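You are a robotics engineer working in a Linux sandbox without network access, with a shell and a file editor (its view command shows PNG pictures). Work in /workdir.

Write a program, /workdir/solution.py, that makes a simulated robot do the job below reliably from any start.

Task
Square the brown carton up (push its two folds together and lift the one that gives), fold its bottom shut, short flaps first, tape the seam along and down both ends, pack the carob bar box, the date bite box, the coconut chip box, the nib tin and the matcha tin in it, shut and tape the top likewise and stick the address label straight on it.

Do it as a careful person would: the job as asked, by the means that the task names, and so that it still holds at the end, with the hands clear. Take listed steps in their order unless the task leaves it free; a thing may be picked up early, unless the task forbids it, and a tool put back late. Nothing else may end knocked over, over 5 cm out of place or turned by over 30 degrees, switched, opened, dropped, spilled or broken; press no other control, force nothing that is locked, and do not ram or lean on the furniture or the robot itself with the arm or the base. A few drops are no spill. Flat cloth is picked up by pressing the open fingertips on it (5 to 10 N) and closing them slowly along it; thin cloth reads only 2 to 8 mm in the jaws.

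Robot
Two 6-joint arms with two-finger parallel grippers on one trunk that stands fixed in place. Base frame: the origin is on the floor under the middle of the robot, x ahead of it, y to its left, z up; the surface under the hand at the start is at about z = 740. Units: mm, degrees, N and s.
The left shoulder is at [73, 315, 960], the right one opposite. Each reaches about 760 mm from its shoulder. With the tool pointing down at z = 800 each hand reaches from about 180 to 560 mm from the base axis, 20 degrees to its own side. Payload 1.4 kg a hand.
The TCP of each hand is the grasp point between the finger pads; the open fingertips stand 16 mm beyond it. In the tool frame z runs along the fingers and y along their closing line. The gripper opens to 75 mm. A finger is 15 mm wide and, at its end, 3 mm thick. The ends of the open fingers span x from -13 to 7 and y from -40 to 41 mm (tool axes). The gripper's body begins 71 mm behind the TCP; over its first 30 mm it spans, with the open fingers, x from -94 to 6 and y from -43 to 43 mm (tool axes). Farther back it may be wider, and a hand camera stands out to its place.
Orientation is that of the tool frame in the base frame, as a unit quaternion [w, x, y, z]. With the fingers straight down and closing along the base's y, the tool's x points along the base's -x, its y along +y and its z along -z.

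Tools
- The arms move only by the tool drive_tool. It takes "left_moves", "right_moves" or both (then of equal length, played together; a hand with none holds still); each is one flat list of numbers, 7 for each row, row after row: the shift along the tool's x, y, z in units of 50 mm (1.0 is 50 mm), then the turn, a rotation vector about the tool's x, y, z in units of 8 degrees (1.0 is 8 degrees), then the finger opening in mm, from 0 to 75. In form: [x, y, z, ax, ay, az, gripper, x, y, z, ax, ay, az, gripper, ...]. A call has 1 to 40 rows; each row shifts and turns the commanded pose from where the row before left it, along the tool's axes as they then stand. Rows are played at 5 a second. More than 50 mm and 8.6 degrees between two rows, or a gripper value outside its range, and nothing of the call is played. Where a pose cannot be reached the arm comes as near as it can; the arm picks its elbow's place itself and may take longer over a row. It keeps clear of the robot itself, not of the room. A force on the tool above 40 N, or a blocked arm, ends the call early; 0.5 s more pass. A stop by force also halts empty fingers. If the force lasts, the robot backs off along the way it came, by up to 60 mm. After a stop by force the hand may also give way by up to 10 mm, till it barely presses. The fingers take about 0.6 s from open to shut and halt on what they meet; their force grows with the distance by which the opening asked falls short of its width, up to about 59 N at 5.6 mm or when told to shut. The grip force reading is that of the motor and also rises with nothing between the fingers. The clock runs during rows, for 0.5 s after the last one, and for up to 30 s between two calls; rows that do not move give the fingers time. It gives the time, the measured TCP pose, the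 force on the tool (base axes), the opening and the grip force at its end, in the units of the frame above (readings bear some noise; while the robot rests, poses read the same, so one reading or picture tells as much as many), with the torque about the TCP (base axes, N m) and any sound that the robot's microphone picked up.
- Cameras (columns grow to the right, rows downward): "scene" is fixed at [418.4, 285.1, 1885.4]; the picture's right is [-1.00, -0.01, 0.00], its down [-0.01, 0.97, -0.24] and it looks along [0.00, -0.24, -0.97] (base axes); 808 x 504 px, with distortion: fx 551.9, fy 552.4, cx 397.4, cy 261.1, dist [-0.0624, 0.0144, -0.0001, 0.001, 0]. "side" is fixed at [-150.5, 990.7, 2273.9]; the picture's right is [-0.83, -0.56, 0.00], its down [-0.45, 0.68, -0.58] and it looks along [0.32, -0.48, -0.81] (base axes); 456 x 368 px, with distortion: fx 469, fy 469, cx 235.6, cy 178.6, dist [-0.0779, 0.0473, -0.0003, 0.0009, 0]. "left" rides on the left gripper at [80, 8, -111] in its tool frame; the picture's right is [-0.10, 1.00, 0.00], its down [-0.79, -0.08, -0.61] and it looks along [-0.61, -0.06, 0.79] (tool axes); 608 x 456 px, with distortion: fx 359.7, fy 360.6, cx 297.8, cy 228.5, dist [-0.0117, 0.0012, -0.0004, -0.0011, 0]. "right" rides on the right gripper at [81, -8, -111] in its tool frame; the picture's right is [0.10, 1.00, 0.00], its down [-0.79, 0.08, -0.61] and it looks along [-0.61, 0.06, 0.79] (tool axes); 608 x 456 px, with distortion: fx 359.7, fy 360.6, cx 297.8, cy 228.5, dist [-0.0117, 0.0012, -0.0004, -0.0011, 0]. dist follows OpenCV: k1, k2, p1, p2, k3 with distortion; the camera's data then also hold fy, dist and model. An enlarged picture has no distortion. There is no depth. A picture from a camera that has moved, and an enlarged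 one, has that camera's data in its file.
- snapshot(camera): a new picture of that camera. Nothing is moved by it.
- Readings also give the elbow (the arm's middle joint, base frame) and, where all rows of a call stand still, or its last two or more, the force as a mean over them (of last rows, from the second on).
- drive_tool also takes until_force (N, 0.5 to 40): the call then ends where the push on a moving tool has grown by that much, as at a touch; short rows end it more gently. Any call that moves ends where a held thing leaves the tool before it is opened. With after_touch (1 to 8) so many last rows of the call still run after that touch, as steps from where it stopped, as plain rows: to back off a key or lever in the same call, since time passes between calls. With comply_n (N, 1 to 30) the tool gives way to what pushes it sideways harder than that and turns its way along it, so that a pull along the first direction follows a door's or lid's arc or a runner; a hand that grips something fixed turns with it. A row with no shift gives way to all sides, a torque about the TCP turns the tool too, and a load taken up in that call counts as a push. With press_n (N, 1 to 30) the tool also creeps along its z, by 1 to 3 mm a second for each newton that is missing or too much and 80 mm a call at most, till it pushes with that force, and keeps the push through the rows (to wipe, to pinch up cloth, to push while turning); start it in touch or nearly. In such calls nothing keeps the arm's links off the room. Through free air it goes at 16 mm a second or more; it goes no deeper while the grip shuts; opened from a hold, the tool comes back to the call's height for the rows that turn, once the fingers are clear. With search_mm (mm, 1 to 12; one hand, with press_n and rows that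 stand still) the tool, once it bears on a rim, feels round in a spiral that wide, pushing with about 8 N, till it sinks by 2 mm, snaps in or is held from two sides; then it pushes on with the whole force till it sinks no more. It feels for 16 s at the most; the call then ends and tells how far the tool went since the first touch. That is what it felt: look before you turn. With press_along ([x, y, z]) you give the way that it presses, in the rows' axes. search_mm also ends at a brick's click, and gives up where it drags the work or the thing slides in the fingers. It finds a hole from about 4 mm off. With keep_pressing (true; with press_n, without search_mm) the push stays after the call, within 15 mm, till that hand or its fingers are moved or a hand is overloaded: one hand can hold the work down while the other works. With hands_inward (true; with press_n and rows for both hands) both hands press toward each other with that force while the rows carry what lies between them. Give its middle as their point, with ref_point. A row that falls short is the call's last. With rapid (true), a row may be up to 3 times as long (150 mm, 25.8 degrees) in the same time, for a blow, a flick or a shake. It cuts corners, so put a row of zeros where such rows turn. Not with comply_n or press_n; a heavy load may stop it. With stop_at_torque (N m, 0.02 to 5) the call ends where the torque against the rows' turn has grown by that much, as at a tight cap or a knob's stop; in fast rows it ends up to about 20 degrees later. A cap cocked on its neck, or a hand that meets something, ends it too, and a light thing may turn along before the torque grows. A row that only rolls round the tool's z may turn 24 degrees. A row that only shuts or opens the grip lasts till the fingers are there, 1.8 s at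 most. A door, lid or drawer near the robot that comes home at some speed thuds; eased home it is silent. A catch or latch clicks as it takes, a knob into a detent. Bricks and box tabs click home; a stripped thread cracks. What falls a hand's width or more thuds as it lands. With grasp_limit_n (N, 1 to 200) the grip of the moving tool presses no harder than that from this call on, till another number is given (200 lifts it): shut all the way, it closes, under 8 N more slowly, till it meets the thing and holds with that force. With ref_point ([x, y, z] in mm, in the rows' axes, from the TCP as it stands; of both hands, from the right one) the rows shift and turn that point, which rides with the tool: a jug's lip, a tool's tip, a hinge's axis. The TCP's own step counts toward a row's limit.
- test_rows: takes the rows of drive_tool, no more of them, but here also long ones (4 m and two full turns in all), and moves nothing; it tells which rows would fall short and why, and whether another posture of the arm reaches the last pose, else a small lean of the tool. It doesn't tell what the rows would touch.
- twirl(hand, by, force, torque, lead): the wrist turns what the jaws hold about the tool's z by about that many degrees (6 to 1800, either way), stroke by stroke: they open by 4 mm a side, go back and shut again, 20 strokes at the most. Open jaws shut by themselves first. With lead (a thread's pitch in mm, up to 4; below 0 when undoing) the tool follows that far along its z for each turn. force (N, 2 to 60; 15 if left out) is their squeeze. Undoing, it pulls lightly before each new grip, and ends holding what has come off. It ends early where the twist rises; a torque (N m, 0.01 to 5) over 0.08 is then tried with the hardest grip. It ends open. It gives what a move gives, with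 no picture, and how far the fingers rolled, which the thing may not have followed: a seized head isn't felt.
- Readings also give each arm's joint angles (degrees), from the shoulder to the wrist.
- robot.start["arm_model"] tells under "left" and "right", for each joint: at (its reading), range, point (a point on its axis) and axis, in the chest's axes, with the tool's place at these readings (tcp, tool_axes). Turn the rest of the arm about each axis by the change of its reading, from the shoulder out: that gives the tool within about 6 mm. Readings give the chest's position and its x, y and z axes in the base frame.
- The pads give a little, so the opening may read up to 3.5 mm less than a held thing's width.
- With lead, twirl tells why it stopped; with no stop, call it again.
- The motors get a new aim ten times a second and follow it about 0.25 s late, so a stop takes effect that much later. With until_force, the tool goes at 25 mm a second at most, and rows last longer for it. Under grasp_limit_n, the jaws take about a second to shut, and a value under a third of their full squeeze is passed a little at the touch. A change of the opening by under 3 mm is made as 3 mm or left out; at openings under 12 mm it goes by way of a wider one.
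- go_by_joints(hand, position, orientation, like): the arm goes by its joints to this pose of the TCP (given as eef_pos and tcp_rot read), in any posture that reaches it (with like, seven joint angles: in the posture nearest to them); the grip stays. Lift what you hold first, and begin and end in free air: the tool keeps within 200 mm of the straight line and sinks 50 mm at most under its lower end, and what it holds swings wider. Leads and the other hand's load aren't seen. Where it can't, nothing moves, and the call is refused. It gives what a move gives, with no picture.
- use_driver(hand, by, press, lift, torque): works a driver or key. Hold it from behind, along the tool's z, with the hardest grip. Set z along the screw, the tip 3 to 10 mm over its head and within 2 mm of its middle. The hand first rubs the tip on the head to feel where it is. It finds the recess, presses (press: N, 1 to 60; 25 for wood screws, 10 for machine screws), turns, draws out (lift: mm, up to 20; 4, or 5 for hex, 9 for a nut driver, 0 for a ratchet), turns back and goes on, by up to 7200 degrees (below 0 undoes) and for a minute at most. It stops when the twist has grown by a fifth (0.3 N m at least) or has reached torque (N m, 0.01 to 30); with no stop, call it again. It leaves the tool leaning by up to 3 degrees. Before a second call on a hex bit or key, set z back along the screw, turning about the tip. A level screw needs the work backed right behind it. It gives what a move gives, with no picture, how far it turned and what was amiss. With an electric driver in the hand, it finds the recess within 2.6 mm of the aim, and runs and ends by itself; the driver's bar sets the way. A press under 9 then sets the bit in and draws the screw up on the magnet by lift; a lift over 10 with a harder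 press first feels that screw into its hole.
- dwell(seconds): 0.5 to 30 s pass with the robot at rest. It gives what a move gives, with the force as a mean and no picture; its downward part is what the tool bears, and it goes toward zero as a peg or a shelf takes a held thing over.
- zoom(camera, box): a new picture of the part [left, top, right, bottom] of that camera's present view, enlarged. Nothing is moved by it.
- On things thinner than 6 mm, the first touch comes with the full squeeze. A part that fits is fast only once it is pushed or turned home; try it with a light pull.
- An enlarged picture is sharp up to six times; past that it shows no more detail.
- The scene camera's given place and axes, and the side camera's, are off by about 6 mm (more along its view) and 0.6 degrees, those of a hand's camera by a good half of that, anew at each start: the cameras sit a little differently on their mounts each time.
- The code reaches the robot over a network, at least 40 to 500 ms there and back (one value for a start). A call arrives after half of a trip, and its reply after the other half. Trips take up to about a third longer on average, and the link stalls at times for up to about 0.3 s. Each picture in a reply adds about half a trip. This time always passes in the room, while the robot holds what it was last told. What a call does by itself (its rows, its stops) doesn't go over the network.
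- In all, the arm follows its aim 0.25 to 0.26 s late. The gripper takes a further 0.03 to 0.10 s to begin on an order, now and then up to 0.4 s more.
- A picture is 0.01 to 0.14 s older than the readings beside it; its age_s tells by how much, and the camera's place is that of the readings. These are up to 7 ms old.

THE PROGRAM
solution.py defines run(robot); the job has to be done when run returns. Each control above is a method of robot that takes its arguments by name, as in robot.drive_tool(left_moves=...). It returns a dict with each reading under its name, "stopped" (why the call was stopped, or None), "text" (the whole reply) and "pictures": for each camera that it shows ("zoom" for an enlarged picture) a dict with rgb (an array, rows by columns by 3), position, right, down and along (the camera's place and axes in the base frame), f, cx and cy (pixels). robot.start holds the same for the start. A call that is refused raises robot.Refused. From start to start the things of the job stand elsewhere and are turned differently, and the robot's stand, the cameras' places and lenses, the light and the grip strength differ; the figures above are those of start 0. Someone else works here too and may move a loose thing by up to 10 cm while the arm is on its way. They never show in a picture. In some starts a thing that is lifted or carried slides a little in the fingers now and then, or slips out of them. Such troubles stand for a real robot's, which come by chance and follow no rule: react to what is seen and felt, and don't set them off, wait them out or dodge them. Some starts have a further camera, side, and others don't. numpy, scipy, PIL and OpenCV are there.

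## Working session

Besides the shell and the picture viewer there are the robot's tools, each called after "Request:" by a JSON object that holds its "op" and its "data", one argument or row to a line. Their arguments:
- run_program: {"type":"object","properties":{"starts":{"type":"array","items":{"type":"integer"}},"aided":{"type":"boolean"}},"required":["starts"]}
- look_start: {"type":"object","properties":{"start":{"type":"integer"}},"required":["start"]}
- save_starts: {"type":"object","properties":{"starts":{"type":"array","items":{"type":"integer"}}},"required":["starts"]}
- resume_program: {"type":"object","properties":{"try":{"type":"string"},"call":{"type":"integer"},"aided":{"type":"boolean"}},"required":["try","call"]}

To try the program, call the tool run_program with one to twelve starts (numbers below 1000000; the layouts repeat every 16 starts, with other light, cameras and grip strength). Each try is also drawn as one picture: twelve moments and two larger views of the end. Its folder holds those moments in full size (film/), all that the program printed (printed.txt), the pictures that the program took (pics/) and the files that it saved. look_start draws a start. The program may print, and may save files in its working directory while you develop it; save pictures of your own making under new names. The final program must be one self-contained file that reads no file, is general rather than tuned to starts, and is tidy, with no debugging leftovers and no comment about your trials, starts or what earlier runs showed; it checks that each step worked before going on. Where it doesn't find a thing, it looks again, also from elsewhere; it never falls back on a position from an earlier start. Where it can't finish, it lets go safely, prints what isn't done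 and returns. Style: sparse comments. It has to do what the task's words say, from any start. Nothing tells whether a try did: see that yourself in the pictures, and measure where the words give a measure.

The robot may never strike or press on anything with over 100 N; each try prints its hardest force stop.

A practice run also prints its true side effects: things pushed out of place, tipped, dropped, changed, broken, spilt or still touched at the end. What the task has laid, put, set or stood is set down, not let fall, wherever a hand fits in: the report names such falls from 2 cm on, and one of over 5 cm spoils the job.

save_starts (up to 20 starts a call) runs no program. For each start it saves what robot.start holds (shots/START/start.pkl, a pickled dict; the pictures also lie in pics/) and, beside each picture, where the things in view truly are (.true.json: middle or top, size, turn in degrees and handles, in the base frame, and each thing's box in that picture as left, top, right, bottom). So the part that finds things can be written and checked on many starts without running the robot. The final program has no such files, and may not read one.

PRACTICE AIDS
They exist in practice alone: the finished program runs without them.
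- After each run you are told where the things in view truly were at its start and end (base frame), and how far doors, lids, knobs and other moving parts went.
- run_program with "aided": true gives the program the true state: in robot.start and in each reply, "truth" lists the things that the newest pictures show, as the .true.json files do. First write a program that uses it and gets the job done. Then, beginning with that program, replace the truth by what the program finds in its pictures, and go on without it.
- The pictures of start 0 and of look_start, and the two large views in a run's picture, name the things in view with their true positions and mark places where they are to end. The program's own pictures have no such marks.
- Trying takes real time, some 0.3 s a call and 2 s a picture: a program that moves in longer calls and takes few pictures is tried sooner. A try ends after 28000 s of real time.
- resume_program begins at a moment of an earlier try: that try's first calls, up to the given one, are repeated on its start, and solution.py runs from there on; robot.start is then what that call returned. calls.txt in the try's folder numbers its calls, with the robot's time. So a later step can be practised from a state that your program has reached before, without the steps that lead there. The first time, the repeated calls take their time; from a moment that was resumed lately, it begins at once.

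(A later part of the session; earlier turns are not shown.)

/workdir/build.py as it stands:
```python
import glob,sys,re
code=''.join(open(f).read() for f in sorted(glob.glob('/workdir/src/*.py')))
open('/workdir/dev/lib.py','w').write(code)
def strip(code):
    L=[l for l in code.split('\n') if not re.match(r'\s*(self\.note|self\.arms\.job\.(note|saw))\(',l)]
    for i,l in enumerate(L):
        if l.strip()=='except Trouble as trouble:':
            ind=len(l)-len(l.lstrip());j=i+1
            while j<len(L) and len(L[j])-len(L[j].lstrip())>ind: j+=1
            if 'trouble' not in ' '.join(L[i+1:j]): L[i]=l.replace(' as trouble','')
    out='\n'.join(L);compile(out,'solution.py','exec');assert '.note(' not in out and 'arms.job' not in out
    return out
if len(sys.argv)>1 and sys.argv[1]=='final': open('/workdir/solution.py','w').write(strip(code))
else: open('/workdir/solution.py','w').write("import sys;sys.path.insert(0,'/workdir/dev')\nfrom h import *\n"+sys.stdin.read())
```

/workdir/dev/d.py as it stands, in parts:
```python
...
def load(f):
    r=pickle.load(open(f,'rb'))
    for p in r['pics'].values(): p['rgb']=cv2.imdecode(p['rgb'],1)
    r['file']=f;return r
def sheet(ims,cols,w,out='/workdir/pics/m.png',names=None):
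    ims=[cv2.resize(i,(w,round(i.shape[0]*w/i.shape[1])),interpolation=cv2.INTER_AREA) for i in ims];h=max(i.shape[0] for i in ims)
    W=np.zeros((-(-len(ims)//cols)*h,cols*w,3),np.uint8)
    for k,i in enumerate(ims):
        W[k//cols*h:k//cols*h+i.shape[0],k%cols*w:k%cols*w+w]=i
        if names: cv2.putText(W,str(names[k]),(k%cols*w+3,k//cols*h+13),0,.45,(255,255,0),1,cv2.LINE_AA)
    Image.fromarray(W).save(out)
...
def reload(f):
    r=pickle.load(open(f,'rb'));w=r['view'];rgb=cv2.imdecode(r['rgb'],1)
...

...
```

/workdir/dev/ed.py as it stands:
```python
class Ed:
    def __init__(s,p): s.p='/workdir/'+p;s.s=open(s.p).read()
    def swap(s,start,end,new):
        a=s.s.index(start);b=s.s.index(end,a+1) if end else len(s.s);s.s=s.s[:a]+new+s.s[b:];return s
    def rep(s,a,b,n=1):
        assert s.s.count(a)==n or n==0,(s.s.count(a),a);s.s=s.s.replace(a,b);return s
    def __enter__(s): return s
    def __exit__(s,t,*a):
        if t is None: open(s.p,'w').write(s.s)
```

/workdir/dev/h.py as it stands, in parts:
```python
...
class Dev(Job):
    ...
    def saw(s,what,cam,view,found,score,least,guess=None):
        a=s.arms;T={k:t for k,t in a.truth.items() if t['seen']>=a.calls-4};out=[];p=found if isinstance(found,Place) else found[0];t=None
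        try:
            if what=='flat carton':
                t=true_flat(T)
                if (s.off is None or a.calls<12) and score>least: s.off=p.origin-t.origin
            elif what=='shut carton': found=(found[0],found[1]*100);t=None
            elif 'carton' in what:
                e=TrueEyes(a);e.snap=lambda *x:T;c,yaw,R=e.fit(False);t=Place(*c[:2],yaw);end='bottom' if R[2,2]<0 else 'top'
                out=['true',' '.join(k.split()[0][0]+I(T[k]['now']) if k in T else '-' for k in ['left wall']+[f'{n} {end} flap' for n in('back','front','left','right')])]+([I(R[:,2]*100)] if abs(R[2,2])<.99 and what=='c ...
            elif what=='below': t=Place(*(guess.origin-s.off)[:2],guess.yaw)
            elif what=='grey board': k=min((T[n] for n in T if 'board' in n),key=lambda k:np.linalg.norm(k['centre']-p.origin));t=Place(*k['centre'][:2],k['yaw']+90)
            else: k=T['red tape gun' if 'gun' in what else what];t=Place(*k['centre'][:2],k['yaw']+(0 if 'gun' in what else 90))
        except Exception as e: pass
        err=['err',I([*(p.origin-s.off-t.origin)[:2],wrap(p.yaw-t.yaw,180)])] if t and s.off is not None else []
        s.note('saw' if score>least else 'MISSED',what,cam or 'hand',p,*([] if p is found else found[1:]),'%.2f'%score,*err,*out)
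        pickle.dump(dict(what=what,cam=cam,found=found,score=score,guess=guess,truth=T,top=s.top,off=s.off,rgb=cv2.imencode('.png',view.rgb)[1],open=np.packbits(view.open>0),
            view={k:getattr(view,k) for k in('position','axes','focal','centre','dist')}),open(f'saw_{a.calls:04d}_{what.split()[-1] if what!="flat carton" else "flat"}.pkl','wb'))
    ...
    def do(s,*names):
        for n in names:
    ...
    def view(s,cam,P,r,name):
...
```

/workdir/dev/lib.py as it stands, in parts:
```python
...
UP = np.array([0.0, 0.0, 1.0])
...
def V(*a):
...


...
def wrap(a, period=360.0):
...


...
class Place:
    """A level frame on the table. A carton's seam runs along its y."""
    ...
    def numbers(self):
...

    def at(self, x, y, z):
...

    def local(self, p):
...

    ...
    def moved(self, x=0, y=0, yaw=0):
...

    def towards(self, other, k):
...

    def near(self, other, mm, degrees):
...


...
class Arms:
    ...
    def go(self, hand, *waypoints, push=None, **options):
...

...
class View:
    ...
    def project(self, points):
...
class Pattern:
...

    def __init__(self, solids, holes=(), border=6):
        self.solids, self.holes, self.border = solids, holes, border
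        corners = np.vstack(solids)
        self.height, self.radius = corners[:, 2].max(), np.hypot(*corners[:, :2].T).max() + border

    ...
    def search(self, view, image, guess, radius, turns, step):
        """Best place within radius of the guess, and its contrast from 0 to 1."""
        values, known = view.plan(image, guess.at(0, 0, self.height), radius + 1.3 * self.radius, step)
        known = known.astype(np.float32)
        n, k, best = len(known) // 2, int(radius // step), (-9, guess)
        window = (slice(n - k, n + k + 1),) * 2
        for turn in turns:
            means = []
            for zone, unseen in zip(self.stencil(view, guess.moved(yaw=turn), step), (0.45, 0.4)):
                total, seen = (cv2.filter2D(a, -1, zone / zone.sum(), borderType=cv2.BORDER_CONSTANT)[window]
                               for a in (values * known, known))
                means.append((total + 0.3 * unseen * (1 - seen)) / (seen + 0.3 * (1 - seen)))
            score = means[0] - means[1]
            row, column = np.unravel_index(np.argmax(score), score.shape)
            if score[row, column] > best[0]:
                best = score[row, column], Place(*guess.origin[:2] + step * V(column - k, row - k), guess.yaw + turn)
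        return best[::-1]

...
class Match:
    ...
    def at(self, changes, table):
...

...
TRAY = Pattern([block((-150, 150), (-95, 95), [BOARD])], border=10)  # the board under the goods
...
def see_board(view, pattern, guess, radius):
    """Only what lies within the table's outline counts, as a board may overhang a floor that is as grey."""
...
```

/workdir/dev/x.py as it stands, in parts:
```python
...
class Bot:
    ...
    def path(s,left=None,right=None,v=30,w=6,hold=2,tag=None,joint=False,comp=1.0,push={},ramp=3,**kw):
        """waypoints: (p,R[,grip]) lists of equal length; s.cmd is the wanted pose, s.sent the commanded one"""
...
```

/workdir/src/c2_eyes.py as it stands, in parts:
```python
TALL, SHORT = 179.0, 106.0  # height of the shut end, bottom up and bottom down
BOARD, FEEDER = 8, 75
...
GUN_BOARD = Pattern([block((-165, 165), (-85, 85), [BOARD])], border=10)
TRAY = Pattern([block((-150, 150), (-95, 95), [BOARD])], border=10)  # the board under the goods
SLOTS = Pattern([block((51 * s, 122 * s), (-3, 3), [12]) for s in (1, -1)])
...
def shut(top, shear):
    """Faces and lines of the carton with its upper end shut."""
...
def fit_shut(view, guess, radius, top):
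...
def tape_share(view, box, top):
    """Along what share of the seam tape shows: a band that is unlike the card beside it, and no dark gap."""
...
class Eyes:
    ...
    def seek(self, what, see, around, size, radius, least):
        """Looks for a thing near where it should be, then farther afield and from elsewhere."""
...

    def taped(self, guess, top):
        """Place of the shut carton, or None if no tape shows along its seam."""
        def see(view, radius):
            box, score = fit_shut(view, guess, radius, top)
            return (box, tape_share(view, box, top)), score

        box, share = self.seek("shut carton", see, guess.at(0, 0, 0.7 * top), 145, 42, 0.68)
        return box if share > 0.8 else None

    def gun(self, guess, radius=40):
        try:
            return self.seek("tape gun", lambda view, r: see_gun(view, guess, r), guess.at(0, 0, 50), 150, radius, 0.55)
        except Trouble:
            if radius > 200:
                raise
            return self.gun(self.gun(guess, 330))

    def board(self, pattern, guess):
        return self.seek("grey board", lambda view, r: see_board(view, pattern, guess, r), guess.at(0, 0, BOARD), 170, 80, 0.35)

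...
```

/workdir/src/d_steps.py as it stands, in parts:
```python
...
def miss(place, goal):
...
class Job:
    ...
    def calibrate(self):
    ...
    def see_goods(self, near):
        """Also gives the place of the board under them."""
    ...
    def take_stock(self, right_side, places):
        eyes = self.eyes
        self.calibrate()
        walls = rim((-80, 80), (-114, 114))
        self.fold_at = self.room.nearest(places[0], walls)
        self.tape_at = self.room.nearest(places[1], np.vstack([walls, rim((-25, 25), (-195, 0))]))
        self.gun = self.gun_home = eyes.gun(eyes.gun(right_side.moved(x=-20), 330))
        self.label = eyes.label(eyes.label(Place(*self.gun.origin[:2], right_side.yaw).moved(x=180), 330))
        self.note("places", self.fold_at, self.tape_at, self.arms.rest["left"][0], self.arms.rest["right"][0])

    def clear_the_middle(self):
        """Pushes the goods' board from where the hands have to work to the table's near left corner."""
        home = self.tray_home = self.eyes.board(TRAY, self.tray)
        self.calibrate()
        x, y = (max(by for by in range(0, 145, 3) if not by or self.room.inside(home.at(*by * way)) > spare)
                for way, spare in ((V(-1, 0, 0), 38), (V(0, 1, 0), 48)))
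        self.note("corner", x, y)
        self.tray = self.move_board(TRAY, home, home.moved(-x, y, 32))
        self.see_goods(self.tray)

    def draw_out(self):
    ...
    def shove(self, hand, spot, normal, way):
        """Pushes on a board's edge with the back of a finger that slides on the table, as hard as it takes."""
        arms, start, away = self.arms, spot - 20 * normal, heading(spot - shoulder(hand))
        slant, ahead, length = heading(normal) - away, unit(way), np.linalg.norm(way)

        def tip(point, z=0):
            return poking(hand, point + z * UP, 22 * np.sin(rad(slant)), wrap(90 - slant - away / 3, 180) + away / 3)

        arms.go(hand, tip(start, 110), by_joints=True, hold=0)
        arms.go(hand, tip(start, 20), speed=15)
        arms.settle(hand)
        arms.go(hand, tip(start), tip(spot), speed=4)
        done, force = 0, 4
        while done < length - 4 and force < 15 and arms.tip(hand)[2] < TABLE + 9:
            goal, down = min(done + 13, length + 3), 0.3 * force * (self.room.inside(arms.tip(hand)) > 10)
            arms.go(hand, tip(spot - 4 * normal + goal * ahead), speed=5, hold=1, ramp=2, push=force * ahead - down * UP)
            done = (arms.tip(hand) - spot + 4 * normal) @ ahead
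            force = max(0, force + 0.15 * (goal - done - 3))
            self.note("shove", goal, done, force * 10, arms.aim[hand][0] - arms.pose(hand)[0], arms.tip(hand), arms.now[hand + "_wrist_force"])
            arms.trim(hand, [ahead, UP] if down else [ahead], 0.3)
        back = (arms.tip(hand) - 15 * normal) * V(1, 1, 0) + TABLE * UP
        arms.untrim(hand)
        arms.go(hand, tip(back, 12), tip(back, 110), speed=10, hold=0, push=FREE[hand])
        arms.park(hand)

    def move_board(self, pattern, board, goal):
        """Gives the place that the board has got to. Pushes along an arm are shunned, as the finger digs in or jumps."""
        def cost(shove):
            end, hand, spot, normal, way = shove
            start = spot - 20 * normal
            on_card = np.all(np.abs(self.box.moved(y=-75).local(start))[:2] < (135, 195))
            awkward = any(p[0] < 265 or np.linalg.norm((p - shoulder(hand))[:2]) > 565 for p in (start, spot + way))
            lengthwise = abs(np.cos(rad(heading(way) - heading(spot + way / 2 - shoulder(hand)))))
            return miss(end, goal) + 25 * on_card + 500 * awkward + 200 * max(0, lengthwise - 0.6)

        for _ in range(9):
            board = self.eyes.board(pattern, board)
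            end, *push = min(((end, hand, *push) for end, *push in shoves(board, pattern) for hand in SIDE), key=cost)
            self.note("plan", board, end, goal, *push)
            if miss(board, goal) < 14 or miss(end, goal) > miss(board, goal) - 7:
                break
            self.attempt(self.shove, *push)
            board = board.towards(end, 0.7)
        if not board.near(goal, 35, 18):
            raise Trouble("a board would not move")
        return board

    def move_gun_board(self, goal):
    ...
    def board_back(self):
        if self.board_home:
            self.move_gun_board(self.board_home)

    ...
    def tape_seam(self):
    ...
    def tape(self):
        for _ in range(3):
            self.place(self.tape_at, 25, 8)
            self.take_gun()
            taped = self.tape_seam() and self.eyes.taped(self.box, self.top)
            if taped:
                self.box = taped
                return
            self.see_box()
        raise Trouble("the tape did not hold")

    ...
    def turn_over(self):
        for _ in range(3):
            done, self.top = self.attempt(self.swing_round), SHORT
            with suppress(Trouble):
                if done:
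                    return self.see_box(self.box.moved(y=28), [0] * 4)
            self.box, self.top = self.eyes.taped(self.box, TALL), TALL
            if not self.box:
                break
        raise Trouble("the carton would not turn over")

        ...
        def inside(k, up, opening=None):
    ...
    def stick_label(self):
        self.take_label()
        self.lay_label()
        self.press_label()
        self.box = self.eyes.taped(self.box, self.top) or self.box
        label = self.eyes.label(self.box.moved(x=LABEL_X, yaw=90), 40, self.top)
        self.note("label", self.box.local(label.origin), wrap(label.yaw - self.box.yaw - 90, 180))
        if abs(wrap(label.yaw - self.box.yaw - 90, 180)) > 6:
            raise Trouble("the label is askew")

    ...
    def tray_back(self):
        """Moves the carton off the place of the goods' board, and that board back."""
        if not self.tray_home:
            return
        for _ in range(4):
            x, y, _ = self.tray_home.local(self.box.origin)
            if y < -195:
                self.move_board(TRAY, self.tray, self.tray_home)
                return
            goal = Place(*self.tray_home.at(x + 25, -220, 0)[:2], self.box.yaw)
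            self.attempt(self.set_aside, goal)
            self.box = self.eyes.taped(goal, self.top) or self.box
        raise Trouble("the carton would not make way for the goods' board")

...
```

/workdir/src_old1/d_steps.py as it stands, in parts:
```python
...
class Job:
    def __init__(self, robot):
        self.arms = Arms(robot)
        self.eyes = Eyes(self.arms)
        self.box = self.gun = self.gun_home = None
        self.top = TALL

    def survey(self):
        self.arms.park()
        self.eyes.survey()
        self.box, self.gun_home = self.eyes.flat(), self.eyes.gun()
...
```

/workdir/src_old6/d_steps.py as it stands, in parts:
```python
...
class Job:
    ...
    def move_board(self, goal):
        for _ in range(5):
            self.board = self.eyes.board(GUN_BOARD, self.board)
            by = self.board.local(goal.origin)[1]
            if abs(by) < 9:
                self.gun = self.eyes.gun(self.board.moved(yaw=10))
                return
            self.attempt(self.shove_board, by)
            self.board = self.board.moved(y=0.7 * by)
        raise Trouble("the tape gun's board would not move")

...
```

```bash
cd /workdir; for r in $(ls -t runs | head -2); do echo $r; grep -v "shove\|saw [cdnm]\|fold\b\|roll " runs/$r/log.txt | cut -c1-130 | head -70; done
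```

```text
146_start14
#4 saw flat carton scene 266,-225,-23 0.76 err 0,0,1
#5 saw flat carton scene 265,-224,-23 0.70 err 0,0,1
#18 saw grey board scene 419,-38,-44 0.91
#41 build left 10 0,0,1,2,-1,1,-1,2,-1,0,-1,0,0,-2,-1,0,0,0
#41 build left 10 0,0,1,2,-1,1,-1,2,-1,0,-1,0,0,-2,-1,0,0,0
#64 build right 10 0,1,1,1,-3,-1,0,-4,-1,0,-1,0,-2,-1,2,0,0,0
#64 build right 10 0,1,1,1,-3,-1,0,-4,-1,0,-1,0,-3,-1,2,0,0,0
#66 saw flat carton scene 265,-224,-23 0.69 err 0,0,1
#67 corner 144 84
#68 saw grey board scene 419,-38,-44 0.91 err 453,546,-17
#68 plan 419,-38,-44 386,44,-28 372,122,-12 right 501,-169,740 -1,1,0 3,105,0
#88 saw grey board scene 396,21,-35 0.82 err -2,-2,0
#88 plan 396,21,-35 350,97,-19 372,122,-12 right 498,-96,740 -1,1,0 -14,104,0
#106 saw grey board scene 354,73,-23 0.61 err -5,-1,1
#106 plan 354,73,-23 373,124,-14 372,122,-12 left 344,-26,740 0,1,0 35,49,0
#121 saw grey board scene 372,117,-13 0.44 err -5,-1,0
#121 plan 372,117,-13 373,123,-9 372,122,-12 left 468,-2,740 0,1,0 9,12,0
#132 saw flat carton scene 266,-223,-23 0.72 err 0,0,1
#139 slide lag 19,10,5
#145 saw flat carton scene 355,-139,-22 0.74 err -1,0,1
#168 build left 10 -1,-1,1,3,-1,0,-3,0,-4,0,0,0,0,-2,0,0,0,0
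#168 build left 10 -1,-1,1,3,-1,0,-3,0,-4,0,0,0,0,-2,0,0,0,0
#191 build right 10 0,0,1,1,-3,0,1,-5,0,0,-1,0,-2,-1,2,0,0,0
#191 build right 10 0,0,1,1,-3,0,1,-5,0,0,-1,0,-2,-1,2,0,0,0
#193 saw flat carton scene 355,-139,-23 0.74 err -2,0,1
#195 MISSED tape gun scene 93,-448,0 0.27 err 132,141,17
#196 MISSED tape gun scene 93,-448,0 0.27 err 132,141,17
#197 MISSED tape gun side 11,-570,-133 0.53 err 50,19,64
#201 saw tape gun hand -31,-596,-17 0.83 err 8,-7,0
#202 MISSED tape gun scene -78,-648,-56 0.23 err -39,-59,-39
#203 MISSED tape gun scene 1,-517,-18 0.21 err 40,72,-1
#204 MISSED tape gun side -45,-594,-23 0.52 err -6,-5,-6
#208 saw tape gun hand -31,-595,-17 0.86 err 8,-6,0
#209 saw address label scene 234,-717,-57 0.69 err 12,4,-1
#210 saw address label scene 233,-716,-57 0.75 err 11,5,-1
#210 places 298,-100,13 413,-129,53 264,418,1020 163,-423,1020
== survey done #210 t386
#210 slide 375,-126,-7
#217 slide lag -6,0,-2 5,0,-1
#223 saw flat carton scene 378,-132,-17 0.74 err -2,0,0
#223 slide 371,-129,-5
#230 slide lag 3,2,-3 6,0,-1
#236 saw flat carton scene 371,-131,-10 0.75 err -2,0,0
#242 folds 1,0 -2,113,1 -4,-254,3
#243 squeezed -3,109,2 8,-250,12 1,22,9 -3,-20,-2
#247 lag 18,53,-14
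#256 saw flat carton scene 371,-129,-10 0.75 err -2,0,1
#262 folds 0,0 0,112,1 -4,-255,2
#263 STOP stopped in row 7 (left hand): the force on the tool passed its limit at 40 N (the readings are from after the stop); the
#273 saw flat carton scene 353,-123,-17 0.74 err -2,0,1
#273 slide 369,-128,-5
#280 slide lag -4,1,-2 2,1,-1
#286 saw flat carton scene 375,-128,-8 0.75 err -2,0,0
#292 folds 0,1 -3,112,1 0,-258,1
#293 squeezed -4,108,2 3,-251,7 4,21,10 -2,-21,-2
#297 lag 3,10,-5
#300 over -4,117,1 -12,-59,103
#307 saw opened carton scene 365,-147,-11 92 0.82 err -1,-4,0 true l92 b0 f0 l0 r0
== square done #307 t610
#311 flap 3
#314 ## right hand out of reach, approached as far as the arm can: row 1 (row 1: the arm can't take that pose from this posture; s
== stand done #321 t640
#321 !! reach right -4 322,-247,1036 4,2,90,92,63,-98
#336 !! reach right -1 316,-215,1039 11,0,90,89,63,-90
#350 flap 3
#369 !! reach left -5 453,-48,1035 34,55,15,81,67,10
#396 !! reach left -8 450,-52,1042 34,54,15,81,67,11
== fold_flaps done #401 t787
#402 MISSED tape gun scene -82,-644,-58 0.24 err -43,-55,-41
#403 MISSED tape gun scene -2,-540,19 0.20 err 37,49,36
146_start11
#4 saw flat carton scene 267,-243,-66 0.81 err 0,0,1
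#5 saw flat carton scene 267,-243,-66 0.79 err 0,0,1
#18 saw grey board scene 434,-41,-44 0.85 err 434,465,0
#40 build left 10 0,1,0,0,2,-2,-4,-16,0,-1,-1,0,2,-4,1,0,0,0
#40 build left 10 0,1,0,0,2,-2,-4,-16,1,-1,-1,0,2,-3,1,0,0,0
#63 build right 10 1,0,3,-8,-2,-3,-16,-12,9,0,-1,0,6,-1,-4,0,0,0
#63 build right 10 1,0,2,-8,-2,-3,-17,-12,8,0,-1,0,6,-1,-4,0,0,0
#65 saw flat carton scene 267,-243,-66 0.79 err 0,0,1
#66 corner 144 123
#67 saw grey board scene 433,-41,-44 0.85 err 433,465,0
#67 plan 433,-41,-44 401,41,-28 415,147,-12 right 515,-173,740 -1,1,0 4,105,0
#86 saw grey board scene 408,20,-35 0.79 err -8,-4,1
#86 plan 408,20,-35 429,118,-25 415,147,-12 left 402,-92,740 1,1,0 42,96,0
#105 saw grey board scene 405,102,-10 0.61 err -4,-2,0
#105 plan 405,102,-10 413,146,-10 415,147,-12 left 388,8,740 0,1,0 8,44,0
#123 saw grey board scene 411,132,-11 0.55 err -5,-3,0
#123 plan 411,132,-11 414,146,-11 415,147,-12 left 394,38,740 0,1,0 3,15,0
#137 saw grey board scene 432,130,-11 0.54 err 16,-7,0
#137 plan 432,130,-11 429,144,-12 415,147,-12 right 444,31,740 0,1,0 -6,14,0
#146 saw grey board scene 433,130,-11 0.53 err 16,-7,0
#146 plan 433,130,-11 429,144,-12 415,147,-12 right 444,31,740 0,1,0 -6,14,0
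#155 saw grey board scene 410,134,-11 0.55 err -6,-3,0
#155 plan 410,134,-11 415,148,-12 415,147,-12 left 363,47,740 0,1,0 3,15,0
#169 saw grey board scene 453,141,-16 0.51 err 32,-14,0
#169 plan 453,141,-16 453,149,-12 415,147,-12 left 543,17,740 0,1,0 7,13,0
#169 FAILED END a board would not move ['survey', 'clear_the_middle', 'move_board']
```

```bash
cd /workdir; grep -v "shove\|fold \|roll \|MISSED tape" runs/146_start14/log.txt | cut -c1-150 | awk 'f||/== fold_flaps done #401/{f=1;print}' | head -120
```

```text
== fold_flaps done #401 t787
#408 saw tape gun hand -31,-595,-17 0.86 err 8,-6,0
#412 saw below right -34,-591,-16 0.77 err -3,4,1
#414 handle 22
#416 !! reach left 1 359,-85,1029 53,45,31,80,97,16
#424 shut -3,56,0
#486 saw tape gun hand -34,-590,-17 0.86 err 7,-6,0
#487 saw shut carton scene 411,-122,54 100 0.86
== tape done #487 t977
#509 saw carton scene 390,-115,59 2 1,1,3,0 0.87 err -2,1,0 true l90 b0 f1 l1 r0
== turn_over done #509 t1019
#513 flap 2
#520 saw carton scene 300,-99,13 1 -2,4,4,-1 0.88 err -2,1,0 true l90 b0 f1 l1 r0
#521 saw carob bar box scene 268,138,-13 0.87 err -3,-4,0
#525 saw below left 265,142,-13 0.72 err -3,4,0
#528 carob bar box 50
#530 !! reach left -4 305,-121,971 60,60,15,91,86,-17
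#536 stow 33,-31,35 49
#537 !! reach left -1 305,-121,961 60,56,25,85,86,-17
#541 saw date bite box scene 346,122,-13 0.79 err -3,-3,0
#545 saw below left 343,124,-11 0.62 err -3,2,1
#548 date bite box 48
#550 !! reach left -4 305,-121,971 60,60,15,91,86,-17
#556 stow -32,-30,27 47
#557 !! reach left -1 305,-121,961 60,56,25,85,86,-17
#561 saw coconut chip box scene 418,106,-13 0.76 err -4,-2,0
#565 saw below left 416,107,-13 0.59 err -2,1,0
#568 coconut chip box 44
#570 !! reach left -4 305,-121,971 60,60,15,91,86,-17
#576 stow -31,-25,65 44
#577 !! reach left -1 305,-121,961 60,56,25,85,86,-17
#581 saw nib tin scene 497,133,69 0.80 err -5,-2,82
#585 saw below left 495,136,69 0.74 err -2,3,0
#588 nib tin 53
#590 !! reach left -4 305,-121,971 60,60,15,91,86,-17
#596 stow 36,-83,85 53
#600 FAILED carry the nib tin did not go in
#606 saw carton scene 300,-99,13 1 -2,4,3,-3 0.89 err -2,1,0 true l90 b0 f1 l-1 r-1
#607 saw nib tin scene 495,133,69 0.80 err -5,-1,81
#611 saw below left 492,135,69 0.74 err -3,2,0
#614 nib tin 53
#616 !! reach left -4 305,-121,971 60,60,15,91,86,-17
#622 stow 33,-68,57 53
#623 ## left hand out of reach, approached as far as the arm can: row 1 (row 1: the arm can't take that pose from this posture; short by 0.0 mm and 4.
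#625 !! reach left -1 305,-121,961 60,56,25,86,86,-17
#629 saw matcha tin scene 475,49,59 0.80 err -4,-1,70
#633 saw below left 475,52,59 0.69 err 0,3,0
#636 matcha tin 52
#638 !! reach left -4 305,-121,971 60,60,15,91,86,-17
#644 stow 33,3,60 52
#645 !! reach left -1 305,-121,961 60,56,25,86,86,-17
#649 saw carton scene 297,-108,16 0 -4,5,1,-2 0.86 err -5,0,0 true l90 b-2 f1 l-1 r-1
== pack done #649 t1319
#669 saw carton scene 301,-109,16 0 -2,3,54,49 0.92 err -1,-1,0 true l90 b-2 f1 l48 r52
#678 flap 3
#693 saw carton scene 407,-129,52 1 29,-1,77,89 0.87 err 0,0,0 true - b28 f-1 l83 r85
#728 saw carton scene 407,-129,53 1 51,43,75,93 0.87 err -1,-1,0 true l90 b50 f42 l87 r87
== fold_flaps done #728 t1465
#735 saw tape gun hand -34,-590,-17 0.86 err 7,-6,0
#739 saw below right -36,-586,-16 0.78 err -2,4,1
#741 handle 22
#751 shut -3,58,-4
#813 saw tape gun hand -34,-588,-17 0.86 err 8,-6,0
#814 saw shut carton scene 407,-129,52 100 0.89
== tape done #814 t1651
#821 saw tape gun hand -34,-588,-17 0.86 err 8,-6,0
== gun_back done #821 t1670
#822 saw address label scene 235,-715,-56 0.74 err 13,6,0
#827 saw below right 231,-717,-55 0.52 err -4,-2,1
#835 MISSED address label scene 230,-706,-60 0.09 err -168,-535,-23
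#848 !! reach left -17 385,-149,931 55,66,15,80,96,16
#849 !! reach left -7 385,-149,886 55,71,15,75,96,16
#851 !! reach left -32 419,-175,881 53,72,15,73,95,15
#853 !! reach left -32 419,-175,881 53,72,15,73,95,15
#859 saw shut carton scene 406,-128,52 45 0.89
#860 saw address label scene 382,-153,-37 0.97 err -1,1,0
#860 label -34,5,0 1
== stick_label done #860 t1764
#869 !! reach right 1 252,-375,961 -51,16,111,87,44,-33
#874 saw shut carton scene 324,-252,57 47 0.88
#883 !! reach right 1 252,-375,961 -51,16,111,87,44,-33
#888 MISSED shut carton scene 347,-274,40 0 0.40
#889 saw shut carton scene 308,-344,41 45 0.70
#898 !! reach right 1 252,-375,961 -51,16,111,87,44,-33
#903 MISSED shut carton scene 315,-269,58 12 0.32
#904 MISSED shut carton scene 374,-292,47 22 0.48
#905 MISSED shut carton side 273,-372,34 12 0.58
#909 MISSED shut carton hand 424,-277,41 20 0.45
#909 FAILED END the shut carton was not found ['tray_back', 'taped', 'seek']
```

View /workdir/runs/146_start14/film.png

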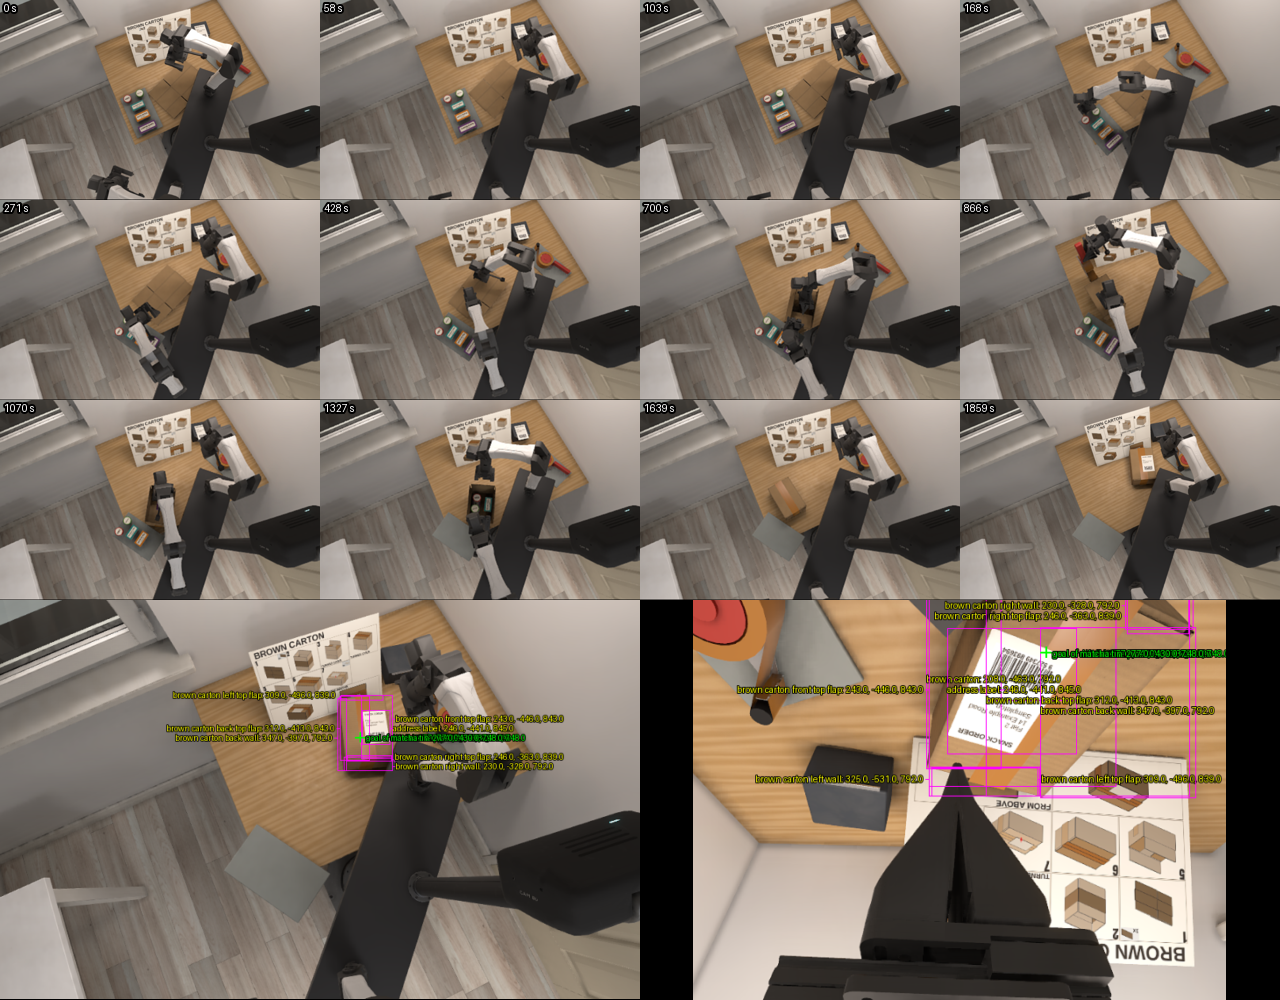

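```bash
cd /workdir; cat dev/d.py | head -40; python - <<'E'
import sys; sys.path.insert(0,'dev')
from ed import Ed
with Ed('src/c1_view.py') as e:
    e.rep('''holes=(), border=6):
        self.solids, self.holes, self.border = solids, holes, border''','''holes=(), border=6, doubt=0.3):
        self.solids, self.holes, self.border, self.doubt = solids, holes, border, doubt''')
    e.rep('(total + 0.3 * unseen * (1 - seen)) / (seen + 0.3 * (1 - seen))','(total + self.doubt * unseen * (1 - seen)) / (seen + self.doubt * (1 - seen))')
E
python build.py </dev/null; cd dev; cat > b9.py <<'E'
from d import *
from lib import *
import glob,pickle,sys
fs=sorted(glob.glob('../runs/14[1-6]_start1[14]/saw_*_board.pkl'))
last=None
for f in fs:
    d=pickle.load(open(f,'rb'));T=d['truth']
    if 'goods board' not in T or d['off'] is None: continue
    t=T['goods board'];t=Place(*(V(*t['centre'])+d['off'])[:2],wrap(t['yaw']+90,180))
    if last and t.near(last,6,2): continue
    last=t;out=[]
    for doubt in(0.3,0.1,0.03):
        v=reload(f)[0] if isinstance(reload(f),tuple) else reload(f)
        TRAY.doubt=doubt
        p,s=see_board(v,TRAY,t.moved(20,-25,5),80);out.append('%4d,%4d,%3d %.2f'%(*t.local(p.origin)[:2],wrap(p.yaw-t.yaw,180),s))
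    print(f[8:19],d['cam'],t.numbers().round(),' | '.join(out))
E
python b9.py
```

```text
"""offline data helpers"""
import sys;sys.path.insert(0,'/workdir/dev')
from h import *
def load(f):
    r=pickle.load(open(f,'rb'))
    for p in r['pics'].values(): p['rgb']=cv2.imdecode(p['rgb'],1)
    r['file']=f;return r
def sheet(ims,cols,w,out='/workdir/pics/m.png',names=None):
    ims=[cv2.resize(i,(w,round(i.shape[0]*w/i.shape[1])),interpolation=cv2.INTER_AREA) for i in ims];h=max(i.shape[0] for i in ims)
    W=np.zeros((-(-len(ims)//cols)*h,cols*w,3),np.uint8)
    for k,i in enumerate(ims):
        W[k//cols*h:k//cols*h+i.shape[0],k%cols*w:k%cols*w+w]=i
        if names: cv2.putText(W,str(names[k]),(k%cols*w+3,k//cols*h+13),0,.45,(255,255,0),1,cv2.LINE_AA)
    Image.fromarray(W).save(out)
def true_flat(T):
    """precise flat pose from all listed parts"""
    M={'brown carton':(0,0),'front top flap':(89,0),'front bottom flap':(-89,0),'back wall':(0,-150),'back top flap':(89,-150),'back bottom flap':(-89,-150),
       'left wall':(0,35.2),'left top flap':(85,35.2),'left bottom flap':(-85,35.2),'right wall':(0,-185),'right top flap':(85,-185),'right bottom flap':(-85,-185)}
    ks=[k for k in M if k in T];A=np.array([complex(*M[k]) for k in ks]);B=np.array([complex(*T[k]['centre'][:2]) for k in ks])
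    r=np.sum((B-B.mean())*np.conj(A-A.mean()));r/=abs(r);o=B.mean()-r*A.mean()
    return Place(o.real,o.imag,deg(np.angle(r)))
def draw(img,c,segs,col=(0,255,0)):
    for a,b in segs:
        P=np.linspace(a,b,12)
        if ((P-c['position'])@c['along']).min()<20: continue
        cv2.polylines(img,[np.round(project(c,P)*8).astype(np.int32)],False,col,1,cv2.LINE_AA,3)
    return img
def ortho(c,F,z,xr,yr,k,step=20):
    y,x=np.meshgrid(np.arange(yr[1],yr[0],-1/k),np.arange(xr[1],xr[0],-1/k))
    P=np.stack([x,y,0*x+z],-1)@F.axes.T+F.origin
    uv=project(c,P).astype(np.float32);im=cv2.remap(c['rgb'],uv[...,0],uv[...,1],cv2.INTER_CUBIC)
    for v in range(yr[0],yr[1],step): u=min(im.shape[1]-1,int((yr[1]-v)*k));cv2.putText(im,str(v),(u-10,10),0,.35,(255,255,255));im[12:20,u]=255
    for v in range(xr[0],xr[1],step): u=min(im.shape[0]-1,int((xr[1]-v)*k));cv2.putText(im,str(v),(12,u+4),0,.35,(255,255,255));im[u,:10]=255
    return im
def true_view(c,r):
    """camera data shifted so that the flat carton lies at its true place"""
    F=true_flat(r['truth']);v=View(c);W=FLAT_ENDS@F.axes.T+F.origin;o=F.origin
    def model(n): return (W-o)@rz(n[2]).T*(1+n[3]/100)+o+V(n[0],n[1],0)
    n=np.zeros(4);n=n+Match(v,model,FLAT_WIDTHS,n,60).best(grid((30,1),(30,1),(1.5,.5),(0,1)),2)
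    for _ in range(2): n=n+Match(v,model,FLAT_WIDTHS,n,10).refine(V(20,20,2,2),n,(3,2,1.5,1.5))
```

```bash
cd /workdir/dev; grep -n "def reload" -A 9 d.py; python - <<'E'
from d import *
fs=sorted(glob.glob('../runs/14[1-6]_start1[14]/saw_*_board.pkl'));print(len(fs))
for f in fs[::12]:
    d=pickle.load(open(f,'rb'));print(f,d['off'],[k for k in d['truth'] if 'board' in k or 'box' in k])
E
```

```text
43:def reload(f):
44-    r=pickle.load(open(f,'rb'));w=r['view'];rgb=cv2.imdecode(r['rgb'],1)
45-    v=View(dict(rgb=rgb,position=w['position'],right=w['axes'][:,0],down=w['axes'][:,1],along=w['axes'][:,2],f=w['focal'][0],fy=w['focal'][1],cx=w['centre'][0],cy=w['centre'][1],dist=w['dist']))
46-    v.open=np.unpackbits(r['open'])[:v.open.size].reshape(v.open.shape).astype(np.float32);v.clear*=v.open;return v,r
47-
48-def overlay(v,r,found=None):
49-    f=found or r['found'];im=v.rgb.copy()
50-    so=Solid(v,lying,f[0],[f[1]]) if len(f)==2 else Solid(v,lambda s,*a:standing(r['top'],s,a),f[0],[f[1],*f[2]])
51-    F,E,_=so.placed(so.n)
52-    for e in v.project(E[unhidden(v.position,E.mean(1),F)]): cv2.line(im,*np.round(e).astype(int).tolist(),(0,255,0),1,cv2.LINE_AA)
99
../runs/141_start11/saw_0018_board.pkl [ 2.3 -6.9  0. ] ['carob bar box', 'date bite box', 'coconut chip box', 'tape gun board']
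../runs/141_start14/saw_0018_board.pkl [-8.7  2.4  0. ] ['carob bar box', 'date bite box', 'coconut chip box']
../runs/142_start11/saw_0018_board.pkl [ 2.3 -6.9  0. ] ['carob bar box', 'date bite box', 'coconut chip box', 'tape gun board']
../runs/142_start11/saw_0196_board.pkl [ 2.3 -6.9  0. ] ['carob bar box', 'date bite box', 'coconut chip box', 'tape gun board', 'snack board']
../runs/142_start14/saw_0185_board.pkl [-8.7  2.4  0. ] ['carob bar box', 'date bite box', 'coconut chip box', 'snack board', 'tape gun board']
../runs/143_start14/saw_0181_board.pkl [-8.7  2.4  0. ] ['carob bar box', 'date bite box', 'coconut chip box', 'snack board', 'tape gun board']
../runs/144_start14/saw_0204_board.pkl [-8.7  2.4  0. ] ['carob bar box', 'date bite box', 'coconut chip box', 'snack board', 'tape gun board']
../runs/145_start14/saw_0129_board.pkl [-8.7  2.4  0. ] ['carob bar box', 'date bite box', 'coconut chip box', 'snack board', 'tape gun board']
../runs/146_start14/saw_0088_board.pkl [-8.7  2.4  0. ] ['carob bar box', 'date bite box', 'coconut chip box', 'snack board', 'tape gun board']
```

```bash
cd /workdir/dev; sed -i "s/goods board/snack board/g; s/v=reload(f)\[0\] if.*/v=reload(f)[0]/" b9.py; python b9.py
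```

```text
141_start11 scene [374.  30. -48.]   -2,  -7,  1 0.76 |   -2,  -7,  1 0.81 |   -2,  -7,  1 0.83
141_start11 scene [386.  83. -25.]   -3,  -7,  0 0.67 |   -3,  -6,  0 0.75 |   -3,  -6,  0 0.78
141_start11 scene [409. 140.  -8.]   11,  -3,  0 0.53 |   11,  -3,  0 0.62 |   11,  -3,  0 0.66
141_start14 scene [350.  38. -48.]    0,  -4,  1 0.80 |    0,  -4,  1 0.86 |    0,  -4,  1 0.88
141_start14 scene [363.  96. -19.]   -1,  -2,  0 0.54 |   -3,  -2,  0 0.76 |   -3,  -2,  0 0.89
141_start14 scene [365. 101. -17.]   -3,  -2,  0 0.53 |   -3,  -2,  0 0.74 |   -3,  -2,  0 0.89
142_start11 scene [394.   8. -45.]   -2,  -6,  0 0.80 |   -2,  -6,  0 0.83 |   -2,  -6,  0 0.84
142_start11 scene [379.  24. -44.]   -3,  -6,  0 0.77 |   -3,  -6,  0 0.81 |   -3,  -6,  0 0.83
142_start14 scene [353.  35. -46.]    0,  -2,  0 0.81 |    0,  -2,  0 0.87 |    0,  -3,  0 0.89
142_start14 scene [355.  38. -44.]   23,  -3,  0 0.78 |   23,  -3,  0 0.82 |   23,  -3,  0 0.83
143_start14 scene [395. -11. -45.]   -1,  -3,  0 0.89 |   -1,  -3,  0 0.90 |   -1,  -3,  0 0.91
143_start14 scene [360.  25. -46.]   -1,  -4,  0 0.83 |   -1,  -4,  0 0.88 |   -1,  -4,  0 0.90
144_start14 scene [390.  -5. -45.]    0,  -3,  0 0.88 |    0,  -3,  0 0.90 |    0,  -3,  0 0.91
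144_start14 scene [357.  32. -45.]   -1,  -3,  0 0.82 |   -1,  -3,  0 0.87 |   -1,  -3,  0 0.89
144_start14 scene [362.  42. -41.]    1,  -3,  0 0.80 |    0,  -3,  0 0.85 |    0,  -3,  0 0.88
144_start14 scene [368.  54. -36.]    0,  -4,  0 0.75 |    0,  -3,  0 0.84 |    0,  -3,  0 0.88
144_start14 scene [369.  67. -31.]    1,  -3,  0 0.62 |    0,  -3,  0 0.80 |    0,  -3,  0 0.90
144_start14 scene [374.  74. -28.]   -1,  -2,  0 0.64 |   -3,  -2,  0 0.80 |   -3,  -2,  0 0.89
144_start14 scene [377.  85. -24.]   -3,  -3,  0 0.61 |   -3,  -3,  0 0.80 |   -4,  -2,  0 0.90
144_start14 scene [382. 103. -16.]   -4,  -2,  0 0.49 |   -4,  -2,  0 0.71 |   -5,  -2,  0 0.87
145_start14 scene [351.  32. -44.]    0,  -3,  0 0.81 |    0,  -3,  0 0.86 |    0,  -3,  0 0.88
145_start14 scene [364.  52. -36.]    1,  -3,  0 0.76 |    1,  -3,  0 0.84 |    1,  -2,  0 0.87
145_start14 scene [374.  75. -29.]    7,  -3,  0 0.60 |    6,  -2,  0 0.77 |    6,  -2,  0 0.87
145_start14 scene [375. 121. -10.]   -5,  -2,  0 0.41 |   -5,  -2,  0 0.62 |   -5,  -2,  0 0.81
146_start11 scene [416.  24. -36.]   -2,  -7,  0 0.79 |   -2,  -7,  0 0.82 |   -2,  -7,  0 0.83
146_start11 scene [409. 104. -10.]   -3,  -3,  0 0.61 |   -3,  -3,  0 0.73 |   -3,  -3,  0 0.78
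146_start11 scene [416. 135. -11.]   -4,  -4,  0 0.55 |   -4,  -4,  0 0.67 |   -4,  -4,  0 0.73
146_start11 scene [421. 155. -16.]   37,  -4,  0 0.51 |   37,  -4,  0 0.59 |   37,  -4,  0 0.63
146_start14 scene [397.  22. -35.]    0,  -2,  0 0.82 |    0,  -2,  0 0.87 |    0,  -2,  0 0.89
146_start14 scene [358.  74. -24.]   -3,  -2,  0 0.61 |   -3,  -2,  0 0.81 |   -4,  -2,  0 0.92
146_start14 scene [377. 118. -13.]   -3,  -2,  0 0.44 |   -4,  -1,  0 0.66 |   -4,  -1,  0 0.84
```

```bash
cd /workdir/dev; python - <<'E'
from d import *
ims=[]
for f in ('../runs/146_start11/saw_0169_board.pkl','../runs/146_start11/saw_0137_board.pkl'):
    v,r=reload(f);p,s=see_board(v,TRAY,r['found'],80);im=v.rgb.copy();im[v.open<.5]//=2
    cv2.polylines(im,[v.project(p.origin+TRAY.solids[0][[0,1,3,2]]@p.axes.T).astype(np.int32)],True,(0,255,0),1);ims.append(im)
sheet(ims,2,640)
E
```

```text
(no output)
```

View /workdir/pics/m.png

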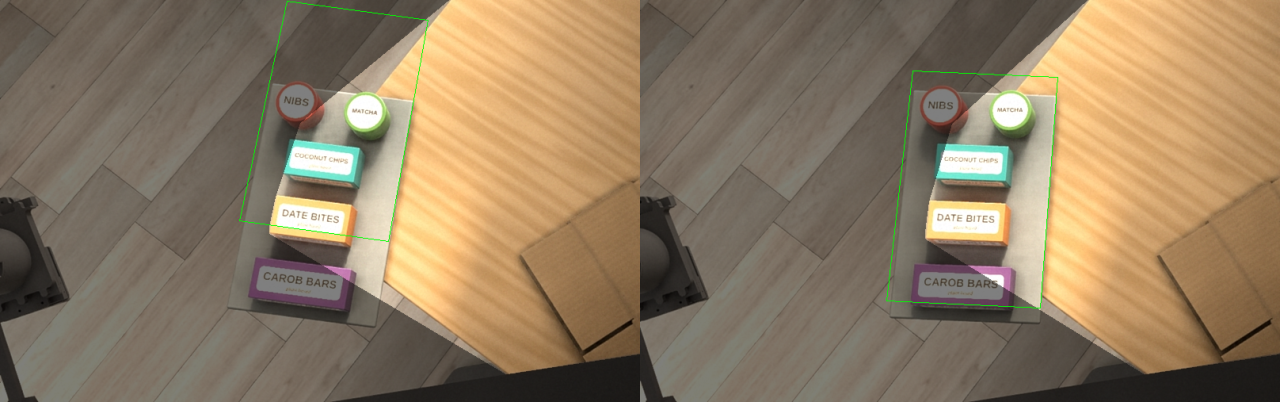

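```bash
cd /workdir; python - <<'E'
import sys; sys.path.insert(0,'dev')
from ed import Ed
with Ed('src/c2_eyes.py') as e:
    e.rep('(-95, 95), [BOARD])], border=10)','(-95, 95), [BOARD])], border=10, doubt=0.05)')
    e.rep('170, 80, 0.35)','170, 80, 0.5)')
    e.swap('    def taped(self','    def gun(self','''    def shut(self, guess, top):
        """Place of the shut carton, and whether tape shows along its seam."""
        def see(view, radius):
            box, score = fit_shut(view, guess, radius, top)
            return (box, tape_share(view, box, top) > 0.8), score

        return self.seek("shut carton", see, guess.at(0, 0, 0.7 * top), 145, 42, 0.68)

''')
with Ed('src/d_steps.py') as e:
    e.rep('''        home = self.tray_home = self.eyes.board(TRAY, self.tray)
        self.calibrate()
''','''        self.calibrate()
        home = self.tray_home = self.see_goods(self.tray)
''')
    e.rep('''        self.tray = self.move_board(TRAY, home, home.moved(-x, y, 32))
        self.see_goods(self.tray)
''','''        self.tray = self.move_board(TRAY, home, home.moved(-x, y, 32), self.see_goods)
''')
    e.rep('def move_board(self, pattern, board, goal):','def move_board(self, pattern, board, goal, see=None):')
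    e.rep('''            board = self.eyes.board(pattern, board)
            end, *push''','''            end, *push''')
    e.rep('if miss(board, goal) < 14 or','if miss(board, goal) < 18 or')
    e.rep('''            board = board.towards(end, 0.7)
''','''            board = board.towards(end, 0.7)
            board = see(board) if see else self.eyes.board(pattern, board)
''')
    e.rep('''            self.move_gun_board(self.board_home)''','''            self.board = self.eyes.board(GUN_BOARD, self.board)
            self.move_gun_board(self.board_home)''')
    e.rep('''
        def tip(point, z=0):
''','''        over_table = self.room.inside(start) > 25

        def tip(point, z=0 if over_table else 3):
''')
    e.rep('''            goal, down = min(done + 13, length + 3), 0.3 * force * (self.room.inside(arms.tip(hand)) > 10)
            arms.go(hand, tip(spot - 4 * normal + goal * ahead), speed=5, hold=1, ramp=2, push=force * ahead - down * UP)
''','''            goal, push = min(done + 13, length + 3), force * (ahead - 0.3 * over_table * UP)
            arms.go(hand, tip(spot - 4 * normal + goal * ahead), speed=5, hold=1, ramp=2, push=push)
''')
    e.rep('[ahead, UP] if down else [ahead]','[ahead, UP] if over_table else [ahead]')
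    e.rep('''            taped = self.tape_seam() and self.eyes.taped(self.box, self.top)
            if taped:
                self.box = taped
                return
''','''            if self.tape_seam():
                self.box, taped = self.eyes.shut(self.box, self.top)
                if taped:
                    return
''')
    e.rep('''            self.box, self.top = self.eyes.taped(self.box, TALL), TALL
            if not self.box:
                break
''','''            self.top = TALL
            self.box, taped = self.eyes.shut(self.box, TALL)
            if not taped:
                break
''')
    e.rep('''        self.box = self.eyes.taped(self.box, self.top) or self.box
''','''        self.box = self.eyes.shut(self.box, self.top)[0]
''')
    e.rep('self.box = self.eyes.taped(goal, self.top) or self.box','self.box = self.eyes.shut(goal, self.top)[0]')
with Ed('dev/h.py') as e:
    e.rep("elif what=='shut carton': found=(found[0],found[1]*100);t=None","elif what=='shut carton': found=(found[0],int(found[1]));t=None")
E
grep -n "taped" src/*.py | head -20
python build.py <<'E'
def run(robot):
    j=Dev(robot);j.quiet='all'
    j.do('tray_back')
    j.view('scene',V(350,-50,740),450,'end')
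E
```

```text
src/c2_eyes.py:219:    taped = (np.linalg.norm(change.mean(1) * V(0.6, 1, 1), axis=1) > 0.045) & (change[..., 0].min(1) > -0.4)
src/c2_eyes.py:220:    taped &= np.abs(colour[:, 1, 0] - colour[:, 7, 0]) < 0.2
src/c2_eyes.py:221:    return taped[seen].sum() / max(seen.sum(), 25)
src/d_steps.py:749:                self.box, taped = self.eyes.shut(self.box, self.top)
src/d_steps.py:750:                if taped:
src/d_steps.py:776:        """Lifts the carton off centre, so that it swings round, and sets it down on its taped end."""
src/d_steps.py:792:            self.box, taped = self.eyes.shut(self.box, TALL)
src/d_steps.py:793:            if not taped:
src/d_steps.py:987:    print("The carton is packed, taped and labelled.")
```

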